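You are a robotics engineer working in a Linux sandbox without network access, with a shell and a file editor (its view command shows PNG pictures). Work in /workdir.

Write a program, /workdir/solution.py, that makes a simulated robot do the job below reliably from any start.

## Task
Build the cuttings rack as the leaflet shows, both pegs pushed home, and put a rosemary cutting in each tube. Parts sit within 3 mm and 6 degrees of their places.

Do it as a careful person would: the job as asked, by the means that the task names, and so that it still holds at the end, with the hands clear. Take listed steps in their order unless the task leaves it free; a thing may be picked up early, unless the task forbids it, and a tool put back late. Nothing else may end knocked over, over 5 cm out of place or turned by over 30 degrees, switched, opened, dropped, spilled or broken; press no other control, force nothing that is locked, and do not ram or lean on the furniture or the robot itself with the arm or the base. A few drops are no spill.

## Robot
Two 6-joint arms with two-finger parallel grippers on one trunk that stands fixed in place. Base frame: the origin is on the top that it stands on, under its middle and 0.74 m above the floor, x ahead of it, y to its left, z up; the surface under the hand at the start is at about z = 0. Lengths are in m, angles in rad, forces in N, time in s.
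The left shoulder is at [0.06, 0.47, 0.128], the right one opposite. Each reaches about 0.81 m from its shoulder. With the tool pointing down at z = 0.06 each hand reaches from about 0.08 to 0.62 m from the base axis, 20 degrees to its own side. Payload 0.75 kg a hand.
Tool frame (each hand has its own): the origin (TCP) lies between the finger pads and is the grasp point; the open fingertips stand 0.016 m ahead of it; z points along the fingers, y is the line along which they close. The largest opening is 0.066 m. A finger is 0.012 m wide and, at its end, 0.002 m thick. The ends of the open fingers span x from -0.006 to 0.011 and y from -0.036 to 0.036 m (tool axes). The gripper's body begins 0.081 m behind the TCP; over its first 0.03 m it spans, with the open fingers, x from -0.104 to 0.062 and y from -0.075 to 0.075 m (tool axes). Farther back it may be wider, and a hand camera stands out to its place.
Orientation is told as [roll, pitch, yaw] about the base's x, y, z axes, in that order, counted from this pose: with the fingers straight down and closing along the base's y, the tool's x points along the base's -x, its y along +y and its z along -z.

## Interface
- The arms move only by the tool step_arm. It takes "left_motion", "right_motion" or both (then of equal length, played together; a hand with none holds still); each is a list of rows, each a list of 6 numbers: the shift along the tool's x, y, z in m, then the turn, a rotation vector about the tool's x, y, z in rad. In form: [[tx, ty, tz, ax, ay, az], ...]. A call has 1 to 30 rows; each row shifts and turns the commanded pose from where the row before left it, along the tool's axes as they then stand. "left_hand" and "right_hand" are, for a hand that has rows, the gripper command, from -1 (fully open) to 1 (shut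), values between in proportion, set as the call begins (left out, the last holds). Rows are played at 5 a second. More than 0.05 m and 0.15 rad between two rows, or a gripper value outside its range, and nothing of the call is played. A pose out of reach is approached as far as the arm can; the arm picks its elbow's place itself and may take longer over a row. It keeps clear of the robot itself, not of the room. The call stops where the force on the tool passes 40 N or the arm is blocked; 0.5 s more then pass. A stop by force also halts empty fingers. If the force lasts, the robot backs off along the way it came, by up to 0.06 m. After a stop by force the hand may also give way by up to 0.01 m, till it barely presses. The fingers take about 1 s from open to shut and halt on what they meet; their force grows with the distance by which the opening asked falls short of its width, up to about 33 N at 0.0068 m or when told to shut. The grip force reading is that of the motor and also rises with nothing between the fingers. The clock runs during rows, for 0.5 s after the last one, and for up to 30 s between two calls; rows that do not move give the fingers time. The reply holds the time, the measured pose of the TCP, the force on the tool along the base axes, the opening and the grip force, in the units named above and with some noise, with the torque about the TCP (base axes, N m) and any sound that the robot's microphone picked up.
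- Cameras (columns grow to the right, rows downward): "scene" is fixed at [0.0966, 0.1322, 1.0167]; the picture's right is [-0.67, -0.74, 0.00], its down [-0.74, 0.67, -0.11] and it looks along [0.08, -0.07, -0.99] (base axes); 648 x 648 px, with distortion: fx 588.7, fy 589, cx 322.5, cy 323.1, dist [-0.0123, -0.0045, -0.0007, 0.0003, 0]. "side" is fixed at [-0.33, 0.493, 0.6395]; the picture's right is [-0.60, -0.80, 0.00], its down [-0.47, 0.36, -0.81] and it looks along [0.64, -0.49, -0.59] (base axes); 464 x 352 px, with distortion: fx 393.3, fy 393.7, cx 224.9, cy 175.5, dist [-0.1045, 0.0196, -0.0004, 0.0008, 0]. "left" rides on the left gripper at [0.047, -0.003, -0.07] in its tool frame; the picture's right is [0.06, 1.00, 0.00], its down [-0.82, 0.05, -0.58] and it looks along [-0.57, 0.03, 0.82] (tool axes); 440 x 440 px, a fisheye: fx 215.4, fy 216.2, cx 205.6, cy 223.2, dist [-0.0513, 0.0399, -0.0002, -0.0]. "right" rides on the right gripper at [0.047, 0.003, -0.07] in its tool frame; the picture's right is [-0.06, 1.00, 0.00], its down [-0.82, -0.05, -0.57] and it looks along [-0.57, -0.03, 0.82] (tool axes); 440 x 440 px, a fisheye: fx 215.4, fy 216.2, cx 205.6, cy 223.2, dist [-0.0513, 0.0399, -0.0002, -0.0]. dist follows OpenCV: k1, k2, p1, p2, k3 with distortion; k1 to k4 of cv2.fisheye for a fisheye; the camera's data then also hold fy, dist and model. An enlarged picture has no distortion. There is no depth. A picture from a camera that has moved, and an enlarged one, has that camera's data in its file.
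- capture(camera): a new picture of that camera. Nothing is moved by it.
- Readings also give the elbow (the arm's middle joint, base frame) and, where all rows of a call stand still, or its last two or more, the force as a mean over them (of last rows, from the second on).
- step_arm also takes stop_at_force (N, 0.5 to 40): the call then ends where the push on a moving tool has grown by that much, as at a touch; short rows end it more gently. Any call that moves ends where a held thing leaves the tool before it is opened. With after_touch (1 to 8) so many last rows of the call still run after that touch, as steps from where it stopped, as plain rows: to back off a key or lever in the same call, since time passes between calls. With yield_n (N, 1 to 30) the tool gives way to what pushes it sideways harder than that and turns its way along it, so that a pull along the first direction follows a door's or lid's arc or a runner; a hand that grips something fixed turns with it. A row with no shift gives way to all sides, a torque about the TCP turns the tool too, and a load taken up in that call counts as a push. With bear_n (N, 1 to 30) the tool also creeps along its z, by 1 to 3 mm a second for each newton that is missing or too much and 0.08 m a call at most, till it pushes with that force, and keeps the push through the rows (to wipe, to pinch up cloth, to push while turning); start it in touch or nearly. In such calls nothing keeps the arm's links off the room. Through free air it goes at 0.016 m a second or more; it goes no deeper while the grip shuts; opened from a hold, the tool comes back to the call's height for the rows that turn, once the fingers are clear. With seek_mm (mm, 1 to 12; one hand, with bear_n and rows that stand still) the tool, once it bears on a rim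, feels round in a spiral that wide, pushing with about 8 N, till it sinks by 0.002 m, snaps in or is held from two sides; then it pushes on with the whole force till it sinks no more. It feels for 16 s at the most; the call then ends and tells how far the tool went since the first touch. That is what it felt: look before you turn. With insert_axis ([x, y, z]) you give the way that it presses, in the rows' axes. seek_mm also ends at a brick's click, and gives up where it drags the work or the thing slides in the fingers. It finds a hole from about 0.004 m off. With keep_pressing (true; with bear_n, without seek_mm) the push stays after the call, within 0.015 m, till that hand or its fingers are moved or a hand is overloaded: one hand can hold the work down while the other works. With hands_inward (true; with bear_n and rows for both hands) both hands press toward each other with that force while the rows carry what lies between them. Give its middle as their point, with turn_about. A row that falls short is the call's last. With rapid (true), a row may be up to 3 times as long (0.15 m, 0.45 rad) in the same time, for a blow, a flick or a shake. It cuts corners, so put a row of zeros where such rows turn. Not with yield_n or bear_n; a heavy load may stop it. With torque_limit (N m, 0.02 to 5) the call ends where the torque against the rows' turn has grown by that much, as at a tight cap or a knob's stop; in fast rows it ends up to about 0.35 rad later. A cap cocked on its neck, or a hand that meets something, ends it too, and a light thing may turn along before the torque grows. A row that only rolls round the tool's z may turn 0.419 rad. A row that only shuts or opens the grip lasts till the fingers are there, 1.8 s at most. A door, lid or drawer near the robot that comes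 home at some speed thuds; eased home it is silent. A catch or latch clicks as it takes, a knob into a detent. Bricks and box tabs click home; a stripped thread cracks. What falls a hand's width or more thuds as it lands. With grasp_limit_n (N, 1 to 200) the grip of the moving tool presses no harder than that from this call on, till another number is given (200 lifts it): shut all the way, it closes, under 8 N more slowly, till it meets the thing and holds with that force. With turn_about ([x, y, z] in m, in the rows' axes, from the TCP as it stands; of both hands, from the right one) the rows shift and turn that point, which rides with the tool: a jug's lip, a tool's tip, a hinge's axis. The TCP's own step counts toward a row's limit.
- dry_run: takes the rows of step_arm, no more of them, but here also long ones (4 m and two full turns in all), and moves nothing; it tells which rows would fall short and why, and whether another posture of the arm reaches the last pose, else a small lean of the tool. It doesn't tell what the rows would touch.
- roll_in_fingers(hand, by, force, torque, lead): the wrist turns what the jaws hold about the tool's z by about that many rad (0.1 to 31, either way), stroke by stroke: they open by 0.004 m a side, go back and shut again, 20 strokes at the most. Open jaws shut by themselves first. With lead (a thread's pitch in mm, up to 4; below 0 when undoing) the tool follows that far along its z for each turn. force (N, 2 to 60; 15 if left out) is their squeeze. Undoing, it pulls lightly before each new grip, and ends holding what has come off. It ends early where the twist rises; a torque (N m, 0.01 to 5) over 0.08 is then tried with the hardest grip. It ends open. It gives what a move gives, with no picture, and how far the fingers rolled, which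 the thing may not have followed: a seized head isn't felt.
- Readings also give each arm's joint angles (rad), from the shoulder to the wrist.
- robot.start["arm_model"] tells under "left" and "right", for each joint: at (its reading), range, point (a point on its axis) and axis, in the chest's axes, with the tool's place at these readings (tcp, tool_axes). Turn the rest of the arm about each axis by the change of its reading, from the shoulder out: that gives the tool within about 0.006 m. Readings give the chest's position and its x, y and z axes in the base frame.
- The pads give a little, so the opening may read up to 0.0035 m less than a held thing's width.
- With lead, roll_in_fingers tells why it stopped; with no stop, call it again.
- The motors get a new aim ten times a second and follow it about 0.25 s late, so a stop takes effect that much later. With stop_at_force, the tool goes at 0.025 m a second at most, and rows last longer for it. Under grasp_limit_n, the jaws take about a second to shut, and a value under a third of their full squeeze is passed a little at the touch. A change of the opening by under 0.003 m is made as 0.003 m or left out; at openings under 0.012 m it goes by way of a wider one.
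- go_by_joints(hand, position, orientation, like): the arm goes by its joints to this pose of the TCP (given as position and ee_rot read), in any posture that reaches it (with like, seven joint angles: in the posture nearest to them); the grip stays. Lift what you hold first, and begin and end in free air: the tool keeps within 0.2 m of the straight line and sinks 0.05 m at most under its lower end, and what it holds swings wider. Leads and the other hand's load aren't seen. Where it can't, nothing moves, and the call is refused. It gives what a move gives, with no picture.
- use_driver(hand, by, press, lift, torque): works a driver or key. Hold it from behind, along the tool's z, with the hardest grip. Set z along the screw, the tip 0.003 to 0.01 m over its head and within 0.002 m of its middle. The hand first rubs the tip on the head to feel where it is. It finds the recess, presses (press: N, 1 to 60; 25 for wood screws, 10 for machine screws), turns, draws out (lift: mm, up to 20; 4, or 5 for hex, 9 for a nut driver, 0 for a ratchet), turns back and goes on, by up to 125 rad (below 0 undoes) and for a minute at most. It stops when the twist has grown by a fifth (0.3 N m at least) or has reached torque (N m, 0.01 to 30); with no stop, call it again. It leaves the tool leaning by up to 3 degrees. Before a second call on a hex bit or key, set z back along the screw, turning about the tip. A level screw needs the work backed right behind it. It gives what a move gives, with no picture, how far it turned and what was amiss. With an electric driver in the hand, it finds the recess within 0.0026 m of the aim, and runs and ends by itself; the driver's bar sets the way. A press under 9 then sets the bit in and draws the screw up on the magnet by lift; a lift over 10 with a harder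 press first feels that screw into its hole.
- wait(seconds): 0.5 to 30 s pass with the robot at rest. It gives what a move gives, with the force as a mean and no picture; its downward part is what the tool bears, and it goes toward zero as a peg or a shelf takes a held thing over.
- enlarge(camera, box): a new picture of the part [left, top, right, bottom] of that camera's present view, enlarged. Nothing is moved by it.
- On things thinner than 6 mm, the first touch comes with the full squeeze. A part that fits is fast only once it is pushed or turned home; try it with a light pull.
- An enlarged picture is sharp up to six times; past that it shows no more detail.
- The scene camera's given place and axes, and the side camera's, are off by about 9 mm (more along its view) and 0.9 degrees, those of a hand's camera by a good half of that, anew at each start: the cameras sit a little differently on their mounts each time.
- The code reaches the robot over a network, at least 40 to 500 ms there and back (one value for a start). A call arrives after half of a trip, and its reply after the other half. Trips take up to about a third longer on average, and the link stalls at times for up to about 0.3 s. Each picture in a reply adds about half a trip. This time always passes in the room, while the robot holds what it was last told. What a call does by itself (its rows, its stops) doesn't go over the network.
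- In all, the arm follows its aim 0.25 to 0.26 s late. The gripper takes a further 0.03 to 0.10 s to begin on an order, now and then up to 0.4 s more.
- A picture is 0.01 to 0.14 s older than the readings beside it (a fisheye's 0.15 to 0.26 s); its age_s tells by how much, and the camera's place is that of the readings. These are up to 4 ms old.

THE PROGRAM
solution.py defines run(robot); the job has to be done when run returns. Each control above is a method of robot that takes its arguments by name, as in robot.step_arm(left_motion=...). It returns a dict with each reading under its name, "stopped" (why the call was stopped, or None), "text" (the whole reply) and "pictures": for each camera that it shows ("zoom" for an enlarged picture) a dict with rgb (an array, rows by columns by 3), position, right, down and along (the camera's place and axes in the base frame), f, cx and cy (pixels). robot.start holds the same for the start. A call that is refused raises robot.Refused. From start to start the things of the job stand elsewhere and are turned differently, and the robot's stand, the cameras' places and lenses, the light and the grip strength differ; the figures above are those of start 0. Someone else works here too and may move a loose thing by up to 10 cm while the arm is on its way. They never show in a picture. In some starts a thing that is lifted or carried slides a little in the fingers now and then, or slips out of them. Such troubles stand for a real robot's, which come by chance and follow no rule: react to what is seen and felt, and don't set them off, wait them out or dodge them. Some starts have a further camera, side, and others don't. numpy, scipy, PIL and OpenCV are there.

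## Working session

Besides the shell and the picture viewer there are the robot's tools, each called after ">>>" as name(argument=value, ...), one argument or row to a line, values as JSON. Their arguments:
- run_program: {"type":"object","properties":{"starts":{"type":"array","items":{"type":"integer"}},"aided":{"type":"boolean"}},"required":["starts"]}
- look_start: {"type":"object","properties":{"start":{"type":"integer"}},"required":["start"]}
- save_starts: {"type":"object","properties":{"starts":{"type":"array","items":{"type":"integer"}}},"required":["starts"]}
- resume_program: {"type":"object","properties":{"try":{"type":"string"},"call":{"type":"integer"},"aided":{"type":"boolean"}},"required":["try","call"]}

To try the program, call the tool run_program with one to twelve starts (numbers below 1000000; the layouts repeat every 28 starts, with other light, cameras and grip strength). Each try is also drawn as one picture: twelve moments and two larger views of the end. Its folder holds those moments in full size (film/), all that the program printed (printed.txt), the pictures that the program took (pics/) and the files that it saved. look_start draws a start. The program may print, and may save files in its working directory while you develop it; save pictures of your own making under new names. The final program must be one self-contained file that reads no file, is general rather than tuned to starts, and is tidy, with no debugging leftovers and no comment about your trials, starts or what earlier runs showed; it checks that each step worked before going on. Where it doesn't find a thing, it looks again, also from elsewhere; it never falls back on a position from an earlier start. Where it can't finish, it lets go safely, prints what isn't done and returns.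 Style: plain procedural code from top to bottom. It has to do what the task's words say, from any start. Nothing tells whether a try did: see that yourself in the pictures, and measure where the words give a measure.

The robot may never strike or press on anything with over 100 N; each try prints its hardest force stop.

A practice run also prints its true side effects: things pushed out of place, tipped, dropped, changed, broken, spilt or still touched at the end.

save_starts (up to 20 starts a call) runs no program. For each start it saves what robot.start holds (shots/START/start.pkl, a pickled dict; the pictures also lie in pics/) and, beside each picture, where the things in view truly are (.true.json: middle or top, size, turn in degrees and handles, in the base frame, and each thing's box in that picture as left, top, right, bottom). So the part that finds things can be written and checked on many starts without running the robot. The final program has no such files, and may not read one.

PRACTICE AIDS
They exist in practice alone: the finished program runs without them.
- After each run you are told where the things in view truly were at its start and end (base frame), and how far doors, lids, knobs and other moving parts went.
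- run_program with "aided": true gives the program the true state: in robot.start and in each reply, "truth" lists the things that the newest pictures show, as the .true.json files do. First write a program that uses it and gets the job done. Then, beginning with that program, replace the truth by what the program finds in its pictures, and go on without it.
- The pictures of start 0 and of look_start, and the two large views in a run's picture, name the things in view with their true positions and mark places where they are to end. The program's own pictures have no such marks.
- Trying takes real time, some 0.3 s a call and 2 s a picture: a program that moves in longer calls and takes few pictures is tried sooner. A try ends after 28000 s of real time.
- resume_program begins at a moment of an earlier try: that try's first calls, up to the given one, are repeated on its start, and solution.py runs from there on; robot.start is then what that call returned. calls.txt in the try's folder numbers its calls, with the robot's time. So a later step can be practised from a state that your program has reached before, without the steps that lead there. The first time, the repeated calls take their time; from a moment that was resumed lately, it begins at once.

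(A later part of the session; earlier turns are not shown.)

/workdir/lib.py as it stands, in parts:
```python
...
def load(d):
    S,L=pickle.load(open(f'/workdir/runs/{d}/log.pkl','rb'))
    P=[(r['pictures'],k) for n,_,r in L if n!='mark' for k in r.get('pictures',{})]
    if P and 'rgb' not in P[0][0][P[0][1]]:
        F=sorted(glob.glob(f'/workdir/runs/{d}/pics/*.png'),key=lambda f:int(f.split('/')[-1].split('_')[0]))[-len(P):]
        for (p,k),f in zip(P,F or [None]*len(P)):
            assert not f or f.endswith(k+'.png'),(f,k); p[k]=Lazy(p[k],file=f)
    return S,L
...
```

```bash
cd /workdir && sed -n 1210,1620p solution.py
```

```text
    """A place in the base's frame. The part goes in by depth; its close fit begins at mouth, both in mm."""
    return Record(kind=kind, pose=pose(turn, np.array(at) * MM), depth=depth * MM, mouth=mouth * MM, into=into,
                  part=None, begun=False)


def rack_places():
    """The places in the leaflet's order."""
    return ([make_place("upright", (x, 0, 8), 16, 16, "base") for x in SLOTS]
            + [make_place("rail", (0, 0, 84), 37, 37, "upright")]
            + [make_place("peg", (x, -25, 8 + PEG_HOLE), 42, 42, "upright", rx(np.pi / 2)) for x in SLOTS]
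            + [make_place("tube", (x, 0, 8), 92, 92, "rail") for x in SOCKETS]
            + [make_place("cutting", (x, 0, 133), 44, 10, "tube") for x in SOCKETS])


def joined(spot, other):
    """Whether the parts in two places hold each other."""
    return "rail" in (spot.kind, other.kind) or spot.pose[0, 3] == other.pose[0, 3]


def backed(T, by):
    return shifted(T, -T[:3, 2] * by)


def goal_of(job, spot):
    """A place as a goal: the part's pose, the shift from which it goes in, and an extra cost."""
    T = job.base.pose @ spot.pose
    return T, T[:3, 2] * (spot.depth + HOVER), 0.0


def offset_in(job, spot, T):
    """A part's pose counted from a place."""
    return inv(job.base.pose @ spot.pose) @ T


def sticks_in(job, spot, kind, T):
    """Whether a part at T sticks in a place, home or not."""
    off = offset_in(job, spot, T)
    return spot.kind == kind and norm(off[:2, 3]) < 0.01 and off[2, 3] < spot.depth + 0.005 and off[2, 2] > 0.9


def sits(spot, off):
    """Whether a part that is so far off a place sits in it. A peg may still stand out, to be pushed home."""
    high = 0.015 if spot.kind == "peg" else 0.0025
    return norm(off[:2, 3]) < 0.003 and angle(off[:3, 2], UP) < 0.09 and abs(off[2, 3]) < high


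def standing_out(job, kind, T):
    """How far from home a part at T is in the place that it sticks in; infinite if it sticks in none."""
    return min([offset_in(job, spot, T)[2, 3] for spot in job.places if sticks_in(job, spot, kind, T)], default=np.inf)


def way_out(job, kind, T):
    """The shift that frees a part at T: back out of its place if it sticks in one, else straight up."""
    for spot in job.places:
        if sticks_in(job, spot, kind, T):
            goal, way_in, _ = goal_of(job, spot)
            return way_in - goal[:3, 2] * offset_in(job, spot, T)[2, 3]
    return UP * (0.076 if T[2, 2] > 0.9 and kind != "rail" else 0.04)


def stations(arm, poses):
    """Joint angles for tool poses along one move and how awkward they are, or None if the arm cannot do it well."""
    postures = []
    for T in poses:
        q = joints_for(arm, T)
        if q is None or q[2] < 0.5 or q[4] < 0.25 or (q - JOINT_LOW).min() < 0.06 or (JOINT_HIGH - q).min() < 0.04:
            return None
        postures.append(q)
    stops = sum(np.abs(postures - stop).max(1).min() < 0.25 for stop in arm.stops)
    return (max(map(strain, postures)) + 3 * stops, postures) if np.ptp(postures, axis=0).max() < 1 else None


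def crowding(job, arm, postures, opening, but):
    """The cost of how near the arm comes to other things, infinite at a touch. The hand opens wide at the end."""
    balls = np.vstack([arm_balls(arm, q, WIDEST if q is postures[-1] else opening) for q in postures])
    (table, known, clutter), body = gaps(job, balls, but), balls[:, 3] > 0.01
    near = np.minimum(table[body].min(), known[body].min() + job.slack), known[~body].min() + job.slack
    if near[0] < 0.004 or near[1] < 0.001 or table.min() < 0.0012:
        return np.inf
    return np.maximum(0, 1 - np.array([*near, clutter.min()]) / [0.018, 0.007, 0.012]) ** 2 @ [4, 4, 3]


def cheapest(job, arm, options, hold, limit):
    """The best of some moves (tool poses, the part's pose, extra cost, parts to leave out), with its finger opening."""
    reachable = [(found[0] + extra, found[1], T, but) for poses, T, extra, but in options
                 if extra < limit and (found := stations(arm, poses))]
    best = Record(cost=limit, pose=None)
    for cost, postures, T, but in sorted(reachable, key=lambda option: option[0]):
        for room, tight in ((0.016, 0), (0.01, 0.3), (0.006, 1), (0.003, 4)):
            if cost + tight < best.cost:
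                opening = min(hold.width + room, hold.widest)
                total = cost + tight + crowding(job, arm, postures, opening, but)
                if total < best.cost:
                    best = Record(cost=total, pose=T, opening=opening, parts=but)
    return best


def turned(T, count):
    """A pose turned about its own z in so many even steps."""
    return [T @ pose(rz(2 * np.pi * k / count)) for k in range(count)]


def picks(job, parts, arm, hold):
    """The moves that take one of the parts with a grip. At a cost, the fingers may brush loose cuttings aside."""
    for part in parts:
        out = way_out(job, part.kind, part.pose)
        tried = sum(0.3 + 1.2 * (name == arm.name and other is hold) for at, name, other in job.tried
                    if norm(at - middle_of(part.shape, part.pose)) < 0.015)
        for T in turned(part.pose, TURNS[part.kind]):
            tool = T @ inv(hold.in_tool)
            if tool[2, 2] < -0.1 and abs(tool[2, 1]) < 0.8:
                poses = [tool, backed(tool, 0.025), shifted(tool, out), backed(tool, LOOK_BACK)]
                yield poses, T, 3 * tool[2, 1] ** 2 + tried, [part]
                yield poses, T, 3 * tool[2, 1] ** 2 + tried + 10, [part, *loose(job, "cutting")]


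def puts(goals, turns, in_tool):
    """The moves that take a held part to one of the goals."""
    for goal, way_in, extra in goals:
        for T in turned(goal, turns):
            tool = T @ inv(in_tool)
            if tool[2, 2] < 0.2:
                yield [tool, shifted(tool, way_in / 2), shifted(tool, way_in), backed(tool, LOOK_BACK)], T, extra, []


def plan(job, parts, goals, grips, limit):
    """The best arm and grip to take one of the parts to one of the goals."""
    best, kind = Record(cost=limit, arm=None), parts[0].kind
    for hold in sorted(grips[kind], key=lambda hold: hold.cost):
        for arm in job.arms:
            pick = cheapest(job, arm, picks(job, parts, arm, hold), hold, best.cost - hold.cost)
            if pick.pose is not None:
                spent = hold.cost + pick.cost
                put = cheapest(job, arm, puts(goals, TURNS[kind], hold.in_tool), hold, best.cost - spent)
                if put.pose is not None:
                    best = Record(cost=spent + put.cost, arm=arm, hold=hold, pick=pick, put=put)
    return best


def resting_goals(job, kind, rests):
    """Goals for putting a part down in one of the rests, turned any way, on the two emptiest spots of the table."""
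    spots = np.array(grid((0.2, -0.2), (0.48, 0.3), 0.02, 0.02))
    room = np.minimum(*gaps(job, np.insert(spots, 3, 0.1, 1))[1:]) - 0.1 * norm(spots[:, :2] - (0.33, 0.0))
    chosen = spots[room.argmax()], spots[(room - (norm(spots - spots[room.argmax()]) < 0.06)).argmax()]
    poses = [pose(rz(k * np.pi / 4), spot * [1, 1, 0] + MM * UP) @ rest for spot in chosen for rest in rests
             for k in range(8)]
    return [(T, 0.04 * UP, 0.0) for T in poses
            if np.min(gaps(job, np.insert(apply(T, SHAPES[kind].points), 3, 0, 1))[1:]) > 0.008]


def plan_shift(job, parts, spot, limit):
    """The best way to lay one of the parts down elsewhere, so that it can be set in from there."""
    goals, then = [], Record(**{**vars(job), "parts": [part for part in job.parts if part is not parts[0]]})
    onward_limit = min(limit, 5 + 2500 * job.slack)
    for T, way_in, _ in resting_goals(job, spot.kind, rests_of(spot.kind)):
        onward = plan(then, [make_part(spot.kind, T)], [goal_of(job, spot)], SETTING_GRIPS, onward_limit)
        if onward.arm:
            goals.append((T, way_in, onward.cost))
    return plan(job, parts, goals, SHIFTING_GRIPS, limit)


def easiest_pick(job, part):
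    """The cost of the easiest way to get a part off the table."""
    cost = 20.0
    for hold in SHIFTING_GRIPS[part.kind]:
        for arm in job.arms:
            cost = cheapest(job, arm, picks(job, [part], arm, hold), hold, cost).cost
    return cost


def vantage(job, point, distance):
    """A free arm and an easy, clear posture in which it looks down on a point from a side drawn by lot, or None."""
    side, best = job.rng.uniform(-np.pi, np.pi), (np.inf, None)
    for arm in [arm for arm in job.arms if not arm.held] * 300:
        lean, aside, roll = job.rng.uniform([0.1, -np.pi, -np.pi], [0.7, np.pi, np.pi])
        camera = rz(side + aside) @ ry(lean) @ DOWN @ rz(roll)
        turn = camera @ ry(0.35)
        q = joints_for(arm, pose(turn, point - camera[:, 2] * distance - turn @ arm.mount[:3, 3]))
        if q is not None and (cost := strain(q) + abs(lean - 0.45) + 0.3 * abs(aside)) < best[0]:
            if np.min(gaps(job, arm_balls(arm, q, WIDEST))) > 0.02:
                best = cost, (arm, q)
    return best[1]


# ---------------------------------------------------------------- measuring from the hand

def held_pose(arm):
    return tool_pose(arm) @ arm.in_tool


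def in_hand(job):
    return [(arm.held.shape, held_pose(arm)) for arm in job.arms if arm.held]


def look_down(job, point, distance, radius=None):
    """A picture of a point from above, taken by a free hand, from another side each time; with a radius, enlarged."""
    found = vantage(job, point, distance)
    if found is None:
        return None
    set_fingers(job, found[0], WIDEST)
    travel(job, *found)
    return hand_picture(job, found[0], point, radius)


def looks_down(job, count, point, distance, radius=None):
    return [pic for _ in range(count) if (pic := look_down(job, point, distance, radius))]


def mouth_found(job, tube):
    """Gives a lying tube back once enlarged pictures of both its ends have told which is the open one."""
    pics = [pic for end in apply(tube.pose, [0 * UP, 0.125 * UP]) for pic in looks_down(job, 3, end, 0.18, 0.04)]
    ways = tube.pose, tube.pose @ pose(rx(np.pi), 0.125 * UP)
    spread = doubt(0.0015, 0.0015, 0.005, 0.005)
    scores = [[appraise(job, [pic], "tube", T, spread, [tube])[0] for pic in pics] for T in ways]
    tube.pose = ways[np.sum(scores, 1).argmax()]
    return tube


def look_over(job, part):
    """Looks at a loose part and at the room round it from two more sides."""
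    pics = looks_down(job, 2, middle_of(part.shape, part.pose), 0.25)
    map_clutter(job, pics)
    spread = doubt(0.004, 0.001, 0.02, 0.1)
    if pics and appraise(job, pics, part.kind, part.pose, spread, [part])[0] < TO_SEE[part.kind]:
        part.state = "lost"
        raise Setback(f"the {part.kind} is not where it seemed to be")


def look_at(job, arm, part, across):
    """Measures a loose part from the hand."""
    spread = doubt(across, 0.001, 0.006 if part.kind == "rail" else 0.025, min(0.15, across / size_of(part.shape)))
    score, T = appraise(job, [hand_picture(job, arm)], part.kind, part.pose, spread, [part])
    if score < 0.8 * TO_FIND[part.kind]:
        part.state = "lost"
        raise Setback(f"the {part.kind} is not where it was")
    moved, part.pose = norm((T - part.pose)[:3, 3]), T
    if moved > 0.01:
        raise Setback(f"the {part.kind} has moved")


def slipped_out(arm):
    return arm.opening < min(arm.hold.width - 0.006, 0.012)


def grip_fit(job, arm, pic, swing, shift, turn):
    """Fits the held part, swung about the pads by an angle. Gives how well it fits, and its pose in the tool.

    A peg in its hole can only slide along it.
    """
    tool, pad = tool_pose(arm, pic.q), pose(p=arm.hold.pad)
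    T, frame = tool @ pad @ pose(ry(swing)) @ inv(pad) @ arm.in_tool, tool @ pad
    spread = np.array([shift, 0.0007, shift, 0.015, turn * (0.4 if arm.held.kind == "rail" else 1), 0.015])
    if arm.held.kind == "peg" and standing_out(job, "peg", tool @ arm.in_tool) < 0.036:
        T = frame = tool @ arm.in_tool
        spread = doubt(0.0002, 0.0015, 0.002, 0.002)
    fit = fit_things([pic], [(arm.held.shape, T)], solids(job), spread, frame)
    return fit.support * min(1, fit.count / 60), inv(tool) @ fit.change @ T


def measure_grip(job, arm, pic, may_have_swung=False):
    """Measures how the held part sits in the fingers. Tells whether the picture shows it."""
    if slipped_out(arm):
        raise Setback(f"the {arm.held.kind} has slipped out of the fingers")
    fits = [(0.0, *grip_fit(job, arm, pic, 0, 0.0015, 0.04)), (0.03, *grip_fit(job, arm, pic, 0, 0.007, 0.2))]
    if may_have_swung and max(fit[1] for fit in fits) < 0.62:
        fits += [(0.13, *grip_fit(job, arm, pic, swing, 0.004, 0.12)) for swing in np.arange(-1.5, 1.6, 0.25)]
    score, in_tool = max(((score - handicap, T) for handicap, score, T in fits), key=lambda fit: fit[0])
    if score > TO_SEE[arm.held.kind]:
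        arm.in_tool = in_tool
    return score > TO_SEE[arm.held.kind]


def check_grip(job, arm, pic):
    if not measure_grip(job, arm, pic, True):
        raise Setback(f"the {arm.held.kind} is not in the fingers as it was")


def move_rack(job, T):
    """Notes a new pose of the base, and of the parts that are set in it."""
    job.base.pose = T
    for spot in job.places:
        if spot.part:
            spot.part.pose = T @ spot.pose


def measure_rack(job, pic):
    """Measures where the rack stands now. Tells whether the picture shows it about where it was."""
    move_rack(job, pose(rz(heading(job.base.pose)), job.base.pose[:3, 3] * [1, 1, 0]))
    firm = [job.base] + [spot.part for spot in job.places[:3] if spot.part]
    fit = fit_things([pic], [(part.shape, part.pose) for part in firm], solids(job, firm) + in_hand(job),
                     doubt(0.003, 0.0015, 0.002, 0.02))
    if fit.support > 0.42:
        move_rack(job, fit.change @ job.base.pose)
    return fit.support > 0.42


def measure_seat(job, pic, spot):
    """How well a picture shows a part in or over its place, and that part's pose counted from the place."""
    goal, spread, fits = job.base.pose @ spot.pose, doubt(0.002, 0.002, 0.015, 0.015), []
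    heights = {"tube": (0, 0.007, 0.014, 0.088), "rail": (0, 0.008, 0.017, 0.035)}.get(spot.kind, (0, 0.006, 0.012))
    for height in heights:
        score, T = appraise(job, [pic], spot.kind, goal @ pose(p=UP * height), spread, [spot.part])
        fits.append((score - 0.04 * (height > 0), inv(goal) @ T))
    return max(fits, key=lambda fit: fit[0])


def check_seats(job, spots, pic=None):
    """Checks that parts sit in their places, but for those that later parts hold. One that shows wrong from several
    sides, and right from none, is given up."""
    doubtful = [(spot, []) for k, spot in enumerate(job.places) if spot.part and any(spot is other for other in spots)
                and not any(later.part and joined(spot, later) for later in job.places[k + 1:])]
    for _ in range(5 + len(doubtful) // 2):
        spot, misses = min(doubtful, key=lambda case: len(case[1]), default=(None, None))
        if spot is None or len(misses) >= 3:
            break
        pic = pic or look_down(job, middle_of(spot.part.shape, spot.part.pose), 0.22)
        for spot, misses in doubtful if pic and measure_rack(job, pic) else ():
            score, off = measure_seat(job, pic, spot)
            if score > TO_SEE[spot.kind] and sits(spot, off):
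                doubtful = [case for case in doubtful if case[0] is not spot]
            elif len(visible_edges(pic, pic.camera, spot.part.shape, spot.part.pose, solids(job, [spot.part]))[0]) > 50:
                misses.append((score, off))
        pic = None
    wrong = [(spot, *max(misses, key=lambda miss: miss[0])) for spot, misses in doubtful if len(misses) >= 2]
    for spot, score, off in wrong:
        spot.part.state = "loose" if score > 1.25 * TO_SEE[spot.kind] else "lost"
        spot.part.pose, spot.part = job.base.pose @ spot.pose @ off, None
    if wrong:
        raise Setback(f"a {wrong[0][0].kind} does not sit in its place")
    if any(not misses for _, misses in doubtful):
        raise Setback("the rack is not to be seen where it was")


# ---------------------------------------------------------------- handling

SQUEEZE = {"upright": 30, "rail": 30, "peg": 30, "tube": 14, "cutting": 10}
TIPS = {"upright": [(0, 0, 0)], "rail": [(x * MM, 0, 0) for x in SLOTS], "peg": [(0, 0, -0.052)], "tube": [(0, 0, 0)],
        "cutting": [(0, 0, -0.01)]}
# The way in, in mm above the seat. Each run of stages begins over an edge on which the part may catch.
RUNS = {"upright": [(19, 13, 9, 3)], "rail": [(40, 34, 30), (30, 24, 20), (20, 13), (13, 7, 3)],
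        "peg": [(47, 42, 37, 33), (33, 29, 25, 20), (20, 15, 10, 6, 3)],
        "tube": [(95, 89, 85), (85, 74, 55, 35, 25, 19), (19, 13, 7), (7, 3)], "cutting": [(13, 7, 3)]}


def pick_up(job, choice):
    """Looks at the chosen part from near by, grips it, lifts it and checks that it came along."""
    arm, hold, part = choice.arm, choice.hold, choice.pick.parts[0]
    part.pose = choice.pick.pose
    job.tried.append((middle_of(part.shape, part.pose), arm.name, hold))
    set_fingers(job, arm, WIDEST)
    travel(job, arm, joints_for(arm, backed(part.pose @ inv(hold.in_tool), LOOK_BACK)))
    look_at(job, arm, part, 0.004)
    set_fingers(job, arm, choice.pick.opening)
    slide(job, arm, backed(part.pose @ inv(hold.in_tool), 0.03))
    look_at(job, arm, part, 0.0015)
    for back in (0.018, 0.008, 0.0):
        slide(job, arm, backed(part.pose @ inv(hold.in_tool), back))
    miss = apply(inv(tool_pose(arm)) @ part.pose @ inv(hold.in_tool), hold.pad) - hold.pad
    if norm(miss) > 0.005:
        raise Setback(f"the fingers did not get round the {part.kind}")
    set_fingers(job, arm, 0.0, grasp_limit_n=SQUEEZE[part.kind])
    if not hold.width - 0.006 < arm.opening < hold.width + 0.004:
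        part.state = "lost" if arm.opening < 0.002 else "loose"
        set_fingers(job, arm, choice.pick.opening)
        raise Setback(f"the fingers did not close on the {part.kind}")
    arm.held, arm.hold, arm.in_tool, arm.goes = part, hold, shifted(hold.in_tool, miss * [1, 0, 1]), 0
    part.state = "held"
    slide(job, arm, shifted(tool_pose(arm), way_out(job, part.kind, part.pose)))
    check_grip(job, arm, hand_picture(job, arm))


def let_go(job, arm, opening):
    """Opens the fingers without a jerk and draws the hand back."""
    arm.held.pose = held_pose(arm)
    drive(job, arm, [arm.q])
    set_fingers(job, arm, opening)
    arm.held.state, arm.held = "loose", None
    slide(job, arm, backed(tool_pose(arm), LOOK_BACK))
    set_fingers(job, arm, WIDEST)


def lay_down(job, arm, goals):
    """Puts the held part down at the best of the goals and looks where it has come to rest."""
    part, put = arm.held, cheapest(job, arm, puts(goals, TURNS[arm.held.kind], arm.in_tool), arm.hold, 60.0)
    if put.pose is None:
        raise Setback(f"the {part.kind} cannot be put down from this grip")
    travel(job, arm, joints_for(arm, shifted(put.pose, way_out(job, part.kind, put.pose)) @ inv(arm.in_tool)))
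    measure_grip(job, arm, hand_picture(job, arm))
    for height in (0.015, 0.006, 0.0):
        slide(job, arm, shifted(put.pose, height * UP) @ inv(arm.in_tool))
    let_go(job, arm, put.opening)
    part.pose = put.pose
    look_at(job, arm, part, 0.004)


def put_aside(job, arm):
    """Frees a hand: its part goes on the table, else back to where it was taken from, else down as it is held."""
    part, turn = arm.held, held_pose(arm)[:3, :3]
    as_held = lying(part.kind, turn, 0.0)
    as_held = shifted(as_held, -UP * apply(as_held, part.shape.corners)[:, 2].min())
    goals = resting_goals(job, part.kind, rests_of(part.kind))
    goals += [(part.pose, way_out(job, part.kind, part.pose), 10.0)]
    goals += [(T, way_in, 30.0) for T, way_in, _ in resting_goals(job, part.kind, [as_held])]
    lay_down(job, arm, goals)


def take_aim(job, arm, spot, local):
    """Measures the held part, the rack and the parts that are to take it. Gives the pose where it is to end."""
    pic = hand_picture(job, arm)
    check_grip(job, arm, pic)
    if not measure_rack(job, pic):
```

```bash
cd /workdir && sed -n 1620,1975p solution.py
```

```text
    if not measure_rack(job, pic):
        raise Setback("the rack is not where it was")
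    goal = job.base.pose @ local
    takers = [other.part for other in job.places if other.kind == spot.into and joined(spot, other)]
    if not takers:
        return goal
    fit = fit_things([pic], [(part.shape, part.pose) for part in takers], solids(job, takers) + in_hand(job),
                     doubt(0.001, 0.0005, 0.003, 0.004), pose(p=apply(goal, TIPS[spot.kind]).mean(0)))
    return fit.change @ goal if fit.support > TO_SEE[spot.into] else goal


def given_way(job, kind, goal, height):
    """Where a place is while its part goes in: the uprights lean away from a peg, as far as their play lets them."""
    pivot, lean = job.base.pose @ pose(p=(0, 0.023, 0.024)), 0.06 * np.clip((0.038 - height) / 0.011, 0, 1)
    return pivot @ pose(rx(-lean)) @ inv(pivot) @ goal if kind == "peg" else goal


def progress(job, arm, goal, height):
    """How far the held part lags behind a height over its place, and by how much its tips miss sideways."""
    tips = np.array(TIPS[arm.held.kind])
    off = apply(inv(given_way(job, arm.held.kind, goal, height)) @ held_pose(arm), tips) - tips
    return off[:, 2].max() - height, norm(off[:, :2]).max()


def bring(job, arm, goal, height, touching=False):
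    """Takes the held part to a height over its place. Gives its progress."""
    target = given_way(job, arm.held.kind, goal, height) @ pose(p=UP * height)
    slide(job, arm, target @ inv(arm.in_tool), 0.3 if touching else 0.4, touching)
    return progress(job, arm, goal, height)


def line_up(job, arm, goal, height):
    """Comes to a height over the place from a little higher, anew until the held part is well in line."""
    for again in range(4):
        for above in (0.009, 0.004, 0.0)[not again:]:
            lag, miss = bring(job, arm, goal, height + above)
            if lag > 0.006:
                arm.bias = np.zeros(6)
                raise Setback(f"the {arm.held.kind} has met something short of its place")
        if miss < 0.001 + 0.0002 * again:
            return


def nudge(kind, catches):
    """Where a part is tried after catching: ever farther round its place. A tube is leaned, as the rail holds it."""
    way, top = np.sqrt(catches) * rz(2.4 * catches)[:, 0], pose(p=0.13 * UP)
    if kind == "tube":
        return top @ pose(rot(np.cross(way * [0.01, 0.006, 0], UP))) @ inv(top)
    return pose(p=0.00045 * way)


def feed(job, arm, spot, local):
    """Feeds the held part in by short stages, which bounds the push. Where it catches, it is tried a little aside.

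    A tube that catches is drawn right out, as it may have turned in the fingers and the rail hides its end.
    A peg that is nearly home is not drawn back, as it may hold fast and take the rack along.
    """
    goal, runs, step, catches, anew = take_aim(job, arm, spot, local), RUNS[spot.kind], 0, 0, True
    while step < len(runs):
        top, *stages = np.array(runs[step]) * MM
        if anew:
            lag, _ = bring(job, arm, goal @ nudge(spot.kind, catches), top + 0.009, catches > 0)
            if catches == 10 or (lag > 0.008 and spot.kind == "cutting" and not catches):
                raise Setback(f"the {spot.kind} does not go in")
            if top > spot.mouth or spot.kind == "peg":
                goal = take_aim(job, arm, spot, local)
            line_up(job, arm, goal @ nudge(spot.kind, catches), top)
        for stage in stages:
            if bring(job, arm, goal @ nudge(spot.kind, catches), stage, True)[0] > 0.0035:
                break
        measure_grip(job, arm, hand_picture(job, arm))
        lag, _ = progress(job, arm, goal, stages[-1])
        anew = lag > 0.0028 and (spot.kind != "peg" or stages[-1] + lag > 0.018)
        if anew:
            step, catches = 0 if spot.kind == "tube" else step, catches + 1
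        else:
            step, catches = step + 1, catches if spot.kind == "tube" else 0
    return goal


def set_in(job, arm, spot):
    """Takes the held part to its place, feeds it in, presses it home, lets it go and checks its seat."""
    part, put = arm.held, cheapest(job, arm, puts([goal_of(job, spot)], TURNS[spot.kind], arm.in_tool), arm.hold, 60.0)
    arm.goes, spot.begun = arm.goes + 1, True
    if put.pose is None:
        raise Setback(f"the {spot.kind} cannot be set in from this grip")
    local = inv(job.base.pose) @ put.pose
    travel(job, arm, joints_for(arm, put.pose @ pose(p=UP * (spot.depth + HOVER)) @ inv(arm.in_tool)))
    goal = feed(job, arm, spot, local)
    for depth in (0.002, 0.005):
        bring(job, arm, goal, -depth, True)
        measure_grip(job, arm, hand_picture(job, arm))
        if progress(job, arm, goal, 0.0)[0] < 0.0007:
            break
    if spot.kind == "peg":
        slide(job, arm, goal @ inv(arm.in_tool), 0.1, True)
    let_go(job, arm, put.opening)
    part.state, part.pose, spot.part = "set", goal, part
    check_seats(job, [spot], hand_picture(job, arm))


def press_home(job, spot):
    """Looks how far a peg stands out, and pushes it home with the shut fingers. Tells whether that was needed."""
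    near = goal_of(job, spot)[0] @ pose(p=0.008 * UP)
    way_in = near[:3, 2] * 0.012
    options = [(cheapest(job, arm, puts([(near, way_in, hold.cost)], 16, hold.in_tool), hold, 40.0), arm, hold)
               for hold in PRESSES for arm in job.arms]
    put, arm, hold = min(options, key=lambda option: option[0].cost)
    if put.pose is None:
        raise Setback("no hand gets at a peg's head")
    local = inv(job.base.pose) @ put.pose @ pose(p=-0.008 * UP)

    def tool_at(height):
        return job.base.pose @ local @ pose(p=UP * height) @ inv(hold.in_tool)

    set_fingers(job, arm, WIDEST)
    travel(job, arm, joints_for(arm, backed(tool_at(0.008), LOOK_BACK)))
    for pushes in range(5):
        pic = hand_picture(job, arm)
        score, off = measure_seat(job, pic, spot) if measure_rack(job, pic) else (0.0, None)
        if score < TO_SEE["peg"]:
            raise Setback("a peg is not to be seen in its place")
        if off[2, 3] < 0.001 + 0.00025 * pushes:
            return pushes > 0
        set_fingers(job, arm, 0.0, grasp_limit_n=10)
        for height in (0.012, 0.006, 0.003):
            slide(job, arm, tool_at(off[2, 3] + height))
        for height in (off[2, 3] / 2, -0.0015 * (pushes + 1), 0.004):
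            slide(job, arm, tool_at(height), 0.1, True)
        slide(job, arm, backed(tool_at(0.008), LOOK_BACK))
        set_fingers(job, arm, WIDEST)
    raise Setback("a peg does not go home")


def secure_pegs(job):
    """Pushes both pegs home, and looks again, as a push on one may shake the other."""
    for _ in range(3):
        if not any([press_home(job, spot) for spot in job.places if spot.kind == "peg"]):
            return


# ---------------------------------------------------------------- the job

def look_around(job, kind):
    """Searches the table from the hands for the missing parts of a kind, beginning round the rack."""
    spots = grid((0.1, -0.45), (0.55, 0.55), 0.25)
    for spot in sorted(spots, key=lambda spot: norm(spot - job.last_seen)):
        if missing(job, kind) and (pic := look_down(job, spot, 0.32)):
            find(job, pic, kind)


def track_down(job, pic, kind):
    """Looks from the hands at what is new in a scene picture, for a missing part that has fallen any way."""
    new, shape, fits = what_is_new(pic, job.first_scene), SHAPES[kind], []
    spots = [spot for spot in grid(*TABLE, 0.14) if in_picture(pic, project(pic, spot))]
    sweeps = [sweep(new, kind, spots, 0.07, solids(job), rest) for rest in rests_of(kind)]
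    matches = [T for alike in islice(zip(*sweeps), 3) for T in alike]
    while matches and all(score < TO_FIND[kind] + 0.1 for score, _ in fits):
        spot = middle_of(shape, matches[0])
        near = [T for T in matches if norm(middle_of(shape, T) - spot) < 0.06]
        matches = [T for T in matches if norm(middle_of(shape, T) - spot) >= 0.06]
        if pics := looks_down(job, 3, spot, 0.26):
            fits.append(locate(job, pics, kind, near, pic.camera[:3, 3]))
    score, T = max(fits, key=lambda fit: fit[0], default=(0.0, None))
    if score > TO_FIND[kind]:
        job.parts.append(make_part(kind, T))


def get_ready(job):
    """Finds the parts, calibrates both arms and maps what else stands on the table."""
    job.parts, job.first_scene = [], (pic := scene_picture(job))
    for kind in ("leaflet", *PLATES):
        find(job, pic, kind)
    look_around(job, "base")
    if not loose(job, "base"):
        raise Setback("the base is not to be seen")
    job.parts = [part for part in job.parts if part.kind in PLATES]
    level_scene_camera(job, pic)
    find_mast(job, pic)
    job.base = loose(job, "base")[0]
    job.base.state = "set"
    for kind in WANTED:
        find(job, pic, kind)
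    pics = [pic] + [seen for arm in job.arms for seen in calibrate(job, arm)]
    map_clutter(job, pics)
    face_the_lettering(job, pics)
    job.ready = True


def find_rack(job, pic):
    """Finds the rack again, by its rail once that is on: where it was, near by or anywhere on the table."""
    was, firm, fits = job.base.pose, [job.base] + [spot.part for spot in job.places[:3] if spot.part], []
    kind, rest = ("rail", job.places[2].pose) if job.places[2].part else ("base", np.eye(4))
    for area in ((was[:2, 3] - 0.15, was[:2, 3] + 0.15), TABLE):
        spots = [spot for spot in grid(*area, 0.15) if in_picture(pic, project(pic, spot))]
        matches = islice(sweep(pic, kind, spots, 0.08, [], rest), 2 * len(spots))
        for T in [was] + [match @ inv(rest) for match in matches]:
            move_rack(job, T if T[:3, 0] @ was[:3, 0] > 0 else T @ pose(rz(np.pi)))
            fit = fit_things([pic], [(part.shape, part.pose) for part in firm], solids(job, firm),
                             doubt(0.003, 0.001, 0.003, 0.04))
            fits.append((fit.support + 0.05 * (T is was), fit.change @ job.base.pose))
        score, T = max(fits, key=lambda fit: fit[0])
        if score > TO_FIND["base"]:
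            break
    move_rack(job, T if score > TO_SEE["base"] else was)


def survey(job):
    """Looks over the table again: checks where the parts are and finds those that are missing."""
    pic = scene_picture(job)
    find_rack(job, pic)
    for part in [part for part in job.parts if part.state == "loose"]:
        score, _ = appraise(job, [pic], part.kind, part.pose, doubt(0.002, 0.001, 0.003, 0.02), [part])
        if score < TO_SEE[part.kind]:
            part.state = "lost"
    for kind in WANTED:
        find(job, pic, kind, 1)
        lost = any(part.kind == kind and part.state == "lost" for part in job.parts)
        if kind in SQUEEZE and lost and missing(job, kind):
            track_down(job, pic, kind)
        find(job, pic, kind)


def get_clear(job, arm):
    """Takes a hand away from what it is close to. Its part comes along, unless that is about home or stuck."""
    if arm.held and slipped_out(arm):
        job.last_seen, arm.held.state, arm.held = held_pose(arm)[:3, 3], "lost", None
    if arm.held and standing_out(job, arm.held.kind, held_pose(arm)) < (0.025 if arm.held.kind == "peg" else 0.004):
        let_go(job, arm, arm.opening + 0.008)
    load = arm.held and (arm.held.shape, arm.in_tool)
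    if np.min(gaps(job, arm_balls(arm, arm.q, arm.opening, load))) < 0.015:
        away = way_out(job, arm.held.kind, held_pose(arm)) if arm.held else -0.04 * tool_pose(arm)[:3, 2]
        try:
            slide(job, arm, shifted(tool_pose(arm), away), 0.3)
        except Setback:
            if arm.held:
                let_go(job, arm, arm.opening + 0.008)


def recover(job):
    """Gets the hands clear after a setback and takes stock."""
    note(job, job.robot.wait(seconds=2.0))
    for arm in job.arms:
        get_clear(job, arm)
    survey(job)
    check_seats(job, job.places)


def next_place(job):
    """The leaflet's next step, or None. Like parts go in from right to left, the cuttings from left to right."""
    empty = [spot for spot in job.places if spot.part is None]
    if not empty:
        return None
    alike = sorted((spot for spot in empty if spot.kind == empty[0].kind), key=lambda spot: goal_of(job, spot)[0][1, 3])
    return alike[-1] if empty[0].kind == "cutting" else alike[0]


def move_over(job, shift):
    pick_up(job, shift)
    lay_down(job, shift.arm, [(shift.put.pose, 0.04 * UP, 0.0)])


def free_cuttings(job):
    """Lays those cuttings elsewhere that the finished rack would shut in."""
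    rack = [make_part(spot.kind, job.base.pose @ spot.pose) for spot in job.places if spot.kind != "cutting"]
    for part in loose(job, "cutting"):
        later = easiest_pick(Record(**{**vars(job), "parts": job.parts + rack}), part)
        if later > 5 and later > easiest_pick(job, part) + 3:
            shift = plan_shift(job, [part], job.places[-1], later)
            if shift.arm:
                move_over(job, shift)


def advance(job, spot):
    """Fills a place, or lays a part for it where it is easier to take."""
    for arm in job.arms:
        if arm.held:
            return set_in(job, arm, spot) if arm.held.kind == spot.kind and arm.goes < 2 else put_aside(job, arm)
    if not loose(job, spot.kind):
        look_around(job, spot.kind)
    parts = loose(job, spot.kind)
    parts = [part for part in parts if sticks_in(job, spot, part.kind, part.pose)] or parts
    if not parts:
        raise Setback(f"no {spot.kind} is to be seen")
    if sits(spot, offset_in(job, spot, parts[0].pose)):
        parts[0].state, spot.part = "set", parts[0]
        return check_seats(job, [spot])
    if spot.kind == "tube":
        parts = [part for part in parts if part.pose[2, 2] > 0.9] or [mouth_found(job, parts[0])]
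    for limit, slack in ((10.0, 0.0), (30.0, 0.0), (30.0, 0.002), (30.0, 0.004)):
        job.slack = slack
        direct = plan(job, parts, [goal_of(job, spot)], SETTING_GRIPS, limit)
        shift = plan_shift(job, parts, spot, direct.cost - 2) if direct.cost > 3.5 else Record(arm=None)
        if shift.arm:
            return move_over(job, shift)
        if direct.arm:
            return pick_up(job, direct)
        for part in parts:
            look_over(job, part)
    raise Setback(f"no {spot.kind} can be gripped where it is")


def work(job):
    """Goes through the leaflet's steps that are left, and checks the whole at the end."""
    if not any(spot.part for spot in job.places) and not in_hand(job):
        free_cuttings(job)
    while spot := next_place(job):
        advance(job, spot)
        if spot.kind == "peg" and all(other.part for other in job.places if other.kind == "peg"):
            secure_pegs(job)
    check_seats(job, job.places)
    secure_pegs(job)


def carry_out(job):
    """Works through the job, taking stock after each setback. Tells whether it is done."""
    for attempt in range(20):
        try:
            if not job.ready:
                get_ready(job)
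            elif attempt:
                recover(job)
            work(job)
            return True
        except (Setback, job.robot.Refused) as setback:
            print(f"Setback: {setback}")
    return False


def withdraw(job, arm):
    """Puts down what the hand may still hold and takes the arm aside."""
    try:
        get_clear(job, arm)
        if arm.held:
            put_aside(job, arm)
        park(job, arm)
    except (Setback, job.robot.Refused) as setback:
        print(f"Setback: {setback}")


def run(robot):
    start = robot.start
    job = Record(robot=robot, arms=[make_arm(start, "left", -1), make_arm(start, "right", 1)],
                 lenses={name: make_picture(data) for name, data in start["pictures"].items()},
                 parts=[], base=None, mast=np.eye(4), places=rack_places(), first_scene=None, height_doubt=0.01,
                 clutter=np.zeros(GRID_SIZE) + GRID_LOW[2] + GRID_STEP * np.arange(GRID_SIZE[2]) - 0.15,
                 votes=np.zeros(np.prod(GRID_SIZE)), last_seen=np.array([0.3, 0.0, 0.0]),
                 tried=[], slack=0.0, ready=False, rng=np.random.default_rng(0))
    done = carry_out(job)
    for arm in job.arms:
        withdraw(job, arm)
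    left = ", ".join(spot.kind for spot in job.places if spot.part is None) or "the last check of the seats and pegs"
    print("The rack is built and planted." if done else f"Not done: {left}.")
```

```bash
cd /workdir && ls runs/035_start135/pics | grep png | tr '\n' ' ' | sed 's/.png//g' | cut -c1-6000; echo; grep -n "wait" runs/035_start135/calls.txt | tr '\n' ';'; cat mos.py; ls runs/035_start135/pics | grep -v png | head -3
```

```text
000_left 000_right 000_scene 000_side 006_zoom 007_zoom 008_zoom 009_zoom 012_left 014_left 017_left 020_left 023_left 025_left 028_left 031_left 037_right 039_right 042_right 045_right 047_right 050_right 053_right 057_right 063_left 066_left 073_left 076_left 078_left 085_left 087_left 093_left 096_left 1002_zoom 1006_zoom 100_left 1010_zoom 1013_zoom 1016_left 1019_left 1025_left 1028_left 1030_left 1035_zoom 1036_zoom 1037_zoom 1038_zoom 1042_right 1046_left 1048_left 1062_left 1064_left 1069_zoom 1070_zoom 1071_zoom 1072_zoom 1076_right 1079_right 107_left 1082_left 1090_left 1093_left 1096_left 109_left 1102_left 1104_left 1107_left 1112_zoom 1113_zoom 1114_zoom 1115_zoom 1119_right 111_left 1123_right 1127_left 1129_left 1134_zoom 1135_zoom 1136_zoom 1137_zoom 1141_right 1144_right 1147_left 1156_left 1159_left 1162_left 1168_left 1170_left 1172_left 1186_left 1188_left 118_left 1193_left 1195_left 1200_left 1203_left 1205_left 120_left 1210_left 1216_left 1218_left 1223_left 1230_left 1233_left 1235_left 1240_left 1246_left 1249_left 1251_left 1256_left 1262_left 1265_left 1267_left 126_left 1272_left 1278_left 1281_left 1283_left 1288_left 1292_left 1294_left 1299_left 129_left 1306_left 1312_zoom 1313_zoom 1314_zoom 1315_zoom 1319_right 1322_right 1325_zoom 1326_zoom 1327_zoom 1328_zoom 132_left 1332_right 1337_left 1345_left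 1348_left 1351_left 1357_left 1361_left 1363_left 1368_left 1370_left 1375_left 1377_left 1382_left 1384_left 1389_left 1391_left 139_left 1402_left 1408_left 1411_left 1413_left 1415_left 1417_left 1422_left 1425_left 1428_left 142_left 1434_left 1436_left 1438_left 1443_left 1445_left 144_left 1451_left 1456_right 1459_right 1465_right 1468_right 1470_right 1475_right 1477_right 1482_right 1487_left 1490_zoom 1491_zoom 1492_zoom 1493_zoom 1496_left 1499_left 149_left 1502_left 1505_left 1508_left 1511_left 1515_left 1521_left 1523_left 1525_left 1530_left 1532_left 1537_left 153_left 1543_right 1546_right 1552_right 1554_right 155_left 1562_right 1568_left 1571_left 1577_left 1579_left 1581_left 1589_left 1591_left 1597_left 1600_left 1603_left 1607_left 160_left 1617_left 1620_left 1630_left 1633_left 1636_left 163_left 166_left 171_left 174_left 178_left 184_left 186_left 189_left 198_left 200_left 207_left 211_left 217_left 219_left 225_left 230_left 233_left 239_left 242_left 250_left 253_left 257_left 263_left 265_left 267_left 274_left 276_left 289_left 293_left 298_left 300_left 306_left 311_left 314_left 325_left 328_left 331_left 335_left 339_left 345_left 347_left 349_left 353_left 355_left 361_left 367_left 370_left 372_left 374_left 376_left 382_left 385_left 388_left 394_left 396_left 398_left 410_left 416_left 419_left 421_left 423_left 425_left 431_left 434_left 437_left 443_left 445_left 447_left 453_left 459_left 462_left 464_left 466_left 468_left 473_left 476_left 480_left 486_left 488_left 490_left 501_left 503_left 506_left 511_left 513_left 518_left 521_left 523_left 528_left 535_left 537_left 545_left 547_left 555_left 560_left 563_left 568_left 570_left 572_left 577_left 581_left 583_left 588_left 592_left 595_left 600_left 603_left 608_zoom 609_zoom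 610_zoom 611_zoom 615_right 618_right 622_zoom 623_zoom 624_zoom 625_zoom 629_right 633_left 641_left 645_zoom 646_zoom 647_zoom 648_zoom 651_left 655_left 658_zoom 659_zoom 660_zoom 661_zoom 664_left 668_left 671_left 674_left 680_left 682_left 684_left 689_left 691_left 696_left 699_left 702_left 706_zoom 707_zoom 708_zoom 709_zoom 713_left 716_left 720_left 723_zoom 724_zoom 725_zoom 726_zoom 729_left 732_left 736_left 739_left 748_zoom 749_zoom 750_zoom 751_zoom 755_left 758_left 761_left 764_left 768_left 778_zoom 779_zoom 780_zoom 781_zoom 784_left 787_left 790_zoom 791_zoom 792_zoom 793_zoom 797_left 800_left 804_left 808_right 811_right 815_left 819_left 822_left 826_right 829_right 835_right 837_right 845_right 850_left 854_left 860_left 863_left 865_left 872_zoom 873_zoom 874_zoom 875_zoom 879_right 883_right 886_right 890_right 894_right 898_zoom 899_zoom 900_zoom 901_zoom 905_right 909_right 913_right 917_right 921_right 926_right 930_right 934_left 942_left 945_zoom 948_zoom 951_zoom 954_zoom 957_zoom 960_zoom 964_left 967_left 973_left 975_left 983_left 986_zoom 987_zoom 988_zoom 989_zoom 992_left 996_zoom 999_zoom 

555:555 1044.2 s wait;569:569 1078.1 s wait;591:591 1137.6 s wait;604:604 1170.4 s wait;650:650 1260.3 s wait;667:667 1301.2 s wait;690:690 1350.9 s wait;718:718 1418.2 s wait;732:732 1459.9 s wait;809:809 1691.8 s wait;835:835 1756.7 s wait;922:922 2011.0 s wait;969:969 2132.1 s wait;1002:1002 2213.7 s wait;1044:1044 2309.8 s wait;1066:1066 2371.2 s wait;1240:1240 2700.1 s wait;1255:1255 2741.7 s wait;1418:1418 3077.4 s wait;import sys
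from PIL import Image
def mos(files,out,cols=3,size=None):
    ims=[Image.open(f).convert('RGB') if isinstance(f,str) else Image.fromarray(f) for f in files]
    if size: ims=[i.resize((size,int(size*i.height/i.width)),Image.LANCZOS) for i in ims]
    w=max(i.width for i in ims);h=max(i.height for i in ims)
    cols=min(cols,len(ims))
    W=Image.new('RGB',(w*cols,h*((len(ims)+cols-1)//cols)))
    for k,i in enumerate(ims): W.paste(i,((k%cols)*w,(k//cols)*h))
    W.save(out)
if __name__=='__main__':
    mos(sys.argv[3:],'v/a.png',int(sys.argv[1]),int(sys.argv[2]) or None)
000_left.json
000_right.json
000_scene.json
```

```bash
cd /workdir && P=runs/035_start135/pics; python mos.py 5 300 $P/480_left.png $P/490_left.png $P/501_left.png $P/506_left.png $P/513_left.png $P/523_left.png $P/528_left.png $P/537_left.png $P/547_left.png $P/555_left.png $P/563_left.png $P/572_left.png $P/583_left.png $P/592_left.png $P/603_left.png $P/615_right.png $P/633_left.png $P/641_left.png $P/651_left.png $P/655_left.png
```

```text
(no output)
```

View /workdir/v/a.png

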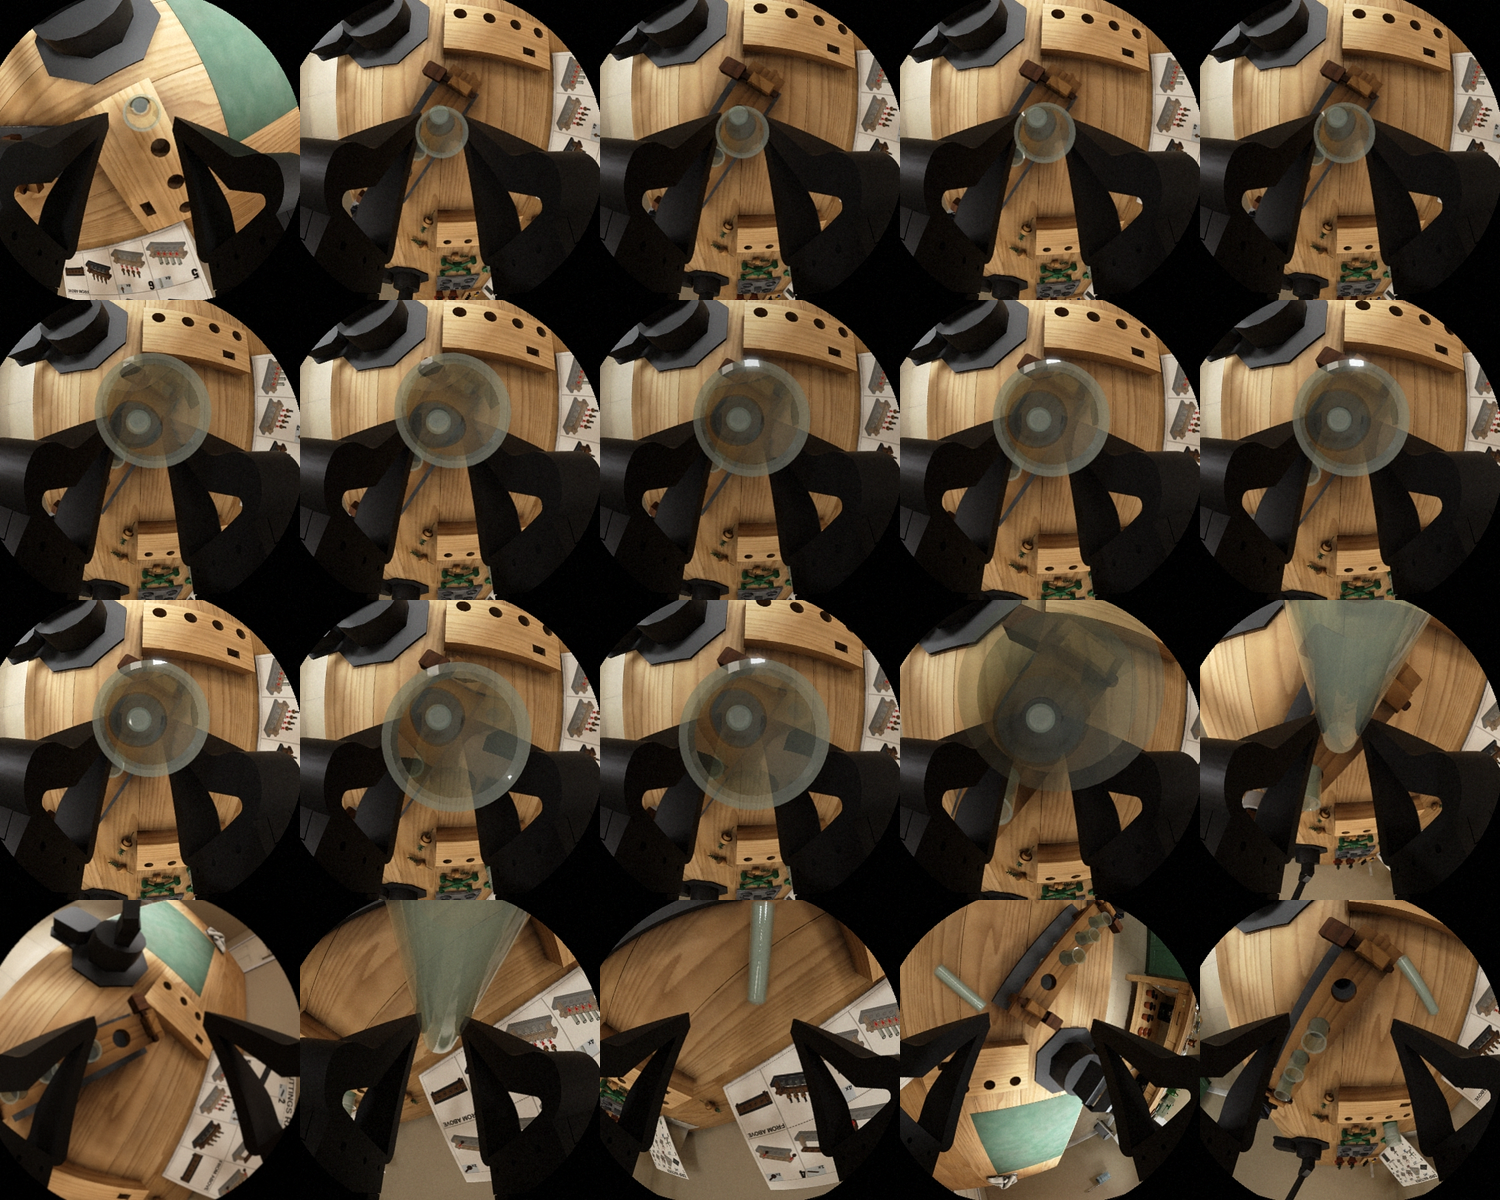

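```bash
cd /workdir && P=runs/035_start135/pics; python - <<'E'
from PIL import Image
import json
P='runs/035_start135/pics/'
ns=[486,488,490,501,503,506,511,513,518,521,523,528]
W=Image.new('RGB',(4*400,3*400))
for k,n in enumerate(ns):
    im=Image.open(f'{P}{n}_left.png').convert('RGB').crop((110,80,310,280)).resize((400,400),Image.LANCZOS)
    W.paste(im,((k%4)*400,(k//4)*400))
    j=json.load(open(f'{P}{n}_left.json')); print(n,j['position'],j['along'])
W.save('v/a.png')
E
ls dev; cat k3.py | head -40; cat dev/rec.py | head -80
```

```text
486 [0.2044, 0.4811, 0.2753] [0.32, -0.1174, -0.9401]
488 [0.1875, 0.2856, 0.3149] [0.0553, -0.34, -0.9388]
490 [0.1865, 0.282, 0.3105] [0.0629, -0.3167, -0.9464]
501 [0.188, 0.2818, 0.2918] [0.0591, -0.3141, -0.9476]
503 [0.1874, 0.2821, 0.2827] [0.0723, -0.3104, -0.9479]
506 [0.1839, 0.277, 0.2982] [0.0856, -0.2805, -0.956]
511 [0.1832, 0.2766, 0.2832] [0.094, -0.2781, -0.9559]
513 [0.1857, 0.2782, 0.3004] [0.0706, -0.2891, -0.9547]
518 [0.1859, 0.278, 0.2814] [0.0751, -0.2869, -0.955]
521 [0.1859, 0.2797, 0.2527] [0.0756, -0.2814, -0.9567]
523 [0.1869, 0.2724, 0.2977] [0.0626, -0.246, -0.9672]
528 [0.1901, 0.2747, 0.2866] [0.0536, -0.2648, -0.9628]
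cam.py
dbg.py
e2.py
e3.py
e4.py
e5.py
e6.py
e7.py
fit.py
kin.py
rec.py
shape.py
x.py
x1.py
x2.py
x3.py
x4.py
x5.py
x6.py
x7.py
x8.py
x9.py
from d6 import *
def last_job(d):
    J=pickle.load(open(f'runs/{d}/job.pkl','rb')); J.tried=[]
    for p in J.parts: p.shape=SHAPES[p.kind]
    return J
if __name__=='__main__':
  for d,kind in (('027_start56','tube'),('027_start59','upright'),('027_start61','upright'),('027_start63','upright')):
    job=last_job(d); job.slack=0.004; spot=[s for s in job.places if s.kind==kind and not s.part][0]
    for p in loose(job,kind):
        print(d,p.pose[:3,3],middle_of(p.shape,p.pose),'z',p.pose[:3,2],'x',p.pose[:3,0],'easiest',easiest_pick(job,p)); why(job,p,SHIFTING_GRIPS[kind],3)
        sh=plan_shift(job,[p],spot,30); print('  shift',sh.arm and sh.cost, len(resting_goals(job,kind)))


# ---- development recorder (not part of the final program)
import pickle, time, traceback, copy
np.set_printoptions(precision=2, suppress=True, linewidth=200)
class Recorder:
    def __init__(s, robot): s.r=robot; s.start=robot.start; s.Refused=robot.Refused; s.log=[]; s.time=0; s.job=None; s.n=0; s.last=robot.start
    def __getattr__(s, name):
        def call(**kw):
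            r=getattr(s.r,name)(**kw); d=dict(r); d['pictures']={k:{a:b for a,b in v.items() if a!='rgb'} for k,v in (r.get('pictures') or {}).items()}; s.log.append((name,kw,d)); s.n+=1
            if 'left_position' in r: s.time=r['time']; s.last=r
            return r
        return call
    def dump(s): pickle.dump((dict(s.start),s.log),open('log.pkl','wb'))
REC=[]; LINES=[]
def fmt(v):
    if isinstance(v,(float,np.floating)): return '%.2f'%v
    if isinstance(v,np.ndarray) and v.shape==(4,4): return str(v[:3,3]*1000)
    return str(v)
def DEBUG(*a):
    a=tuple(str(x) if isinstance(x,Exception) else x for x in a)
    r=REC[0]; LINES.append('%d t%.0f '%(r.n,r.time)+' '.join(map(fmt,a)))
    if a[0] in('look','grip','rack','seat','plan','setback','findrack','press'):
        j=r.job; r.log.append(('mark',a,copy.deepcopy(dict(parts=[(p.kind,p.state,p.pose) for p in j.parts],arms=[{k:(v.kind if k=='held' and v else v) for k,v in vars(m).items()} for m in j.arms]))))
def run(robot):
    robot=Recorder(robot); REC.append(robot); t0=time.time()
    try: build(robot)
    except Exception: LINES.append(traceback.format_exc()); print(traceback.format_exc()[-300:])
    try: robot.capture(camera='scene')
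    except Exception: pass
    open('debug.txt','w').write('\n'.join(LINES)+'\n'); robot.dump(); print('t',robot.time,round(time.time()-t0))
    j=robot.job; j.robot=None; pickle.dump(j,open('job.pkl','wb'))
```

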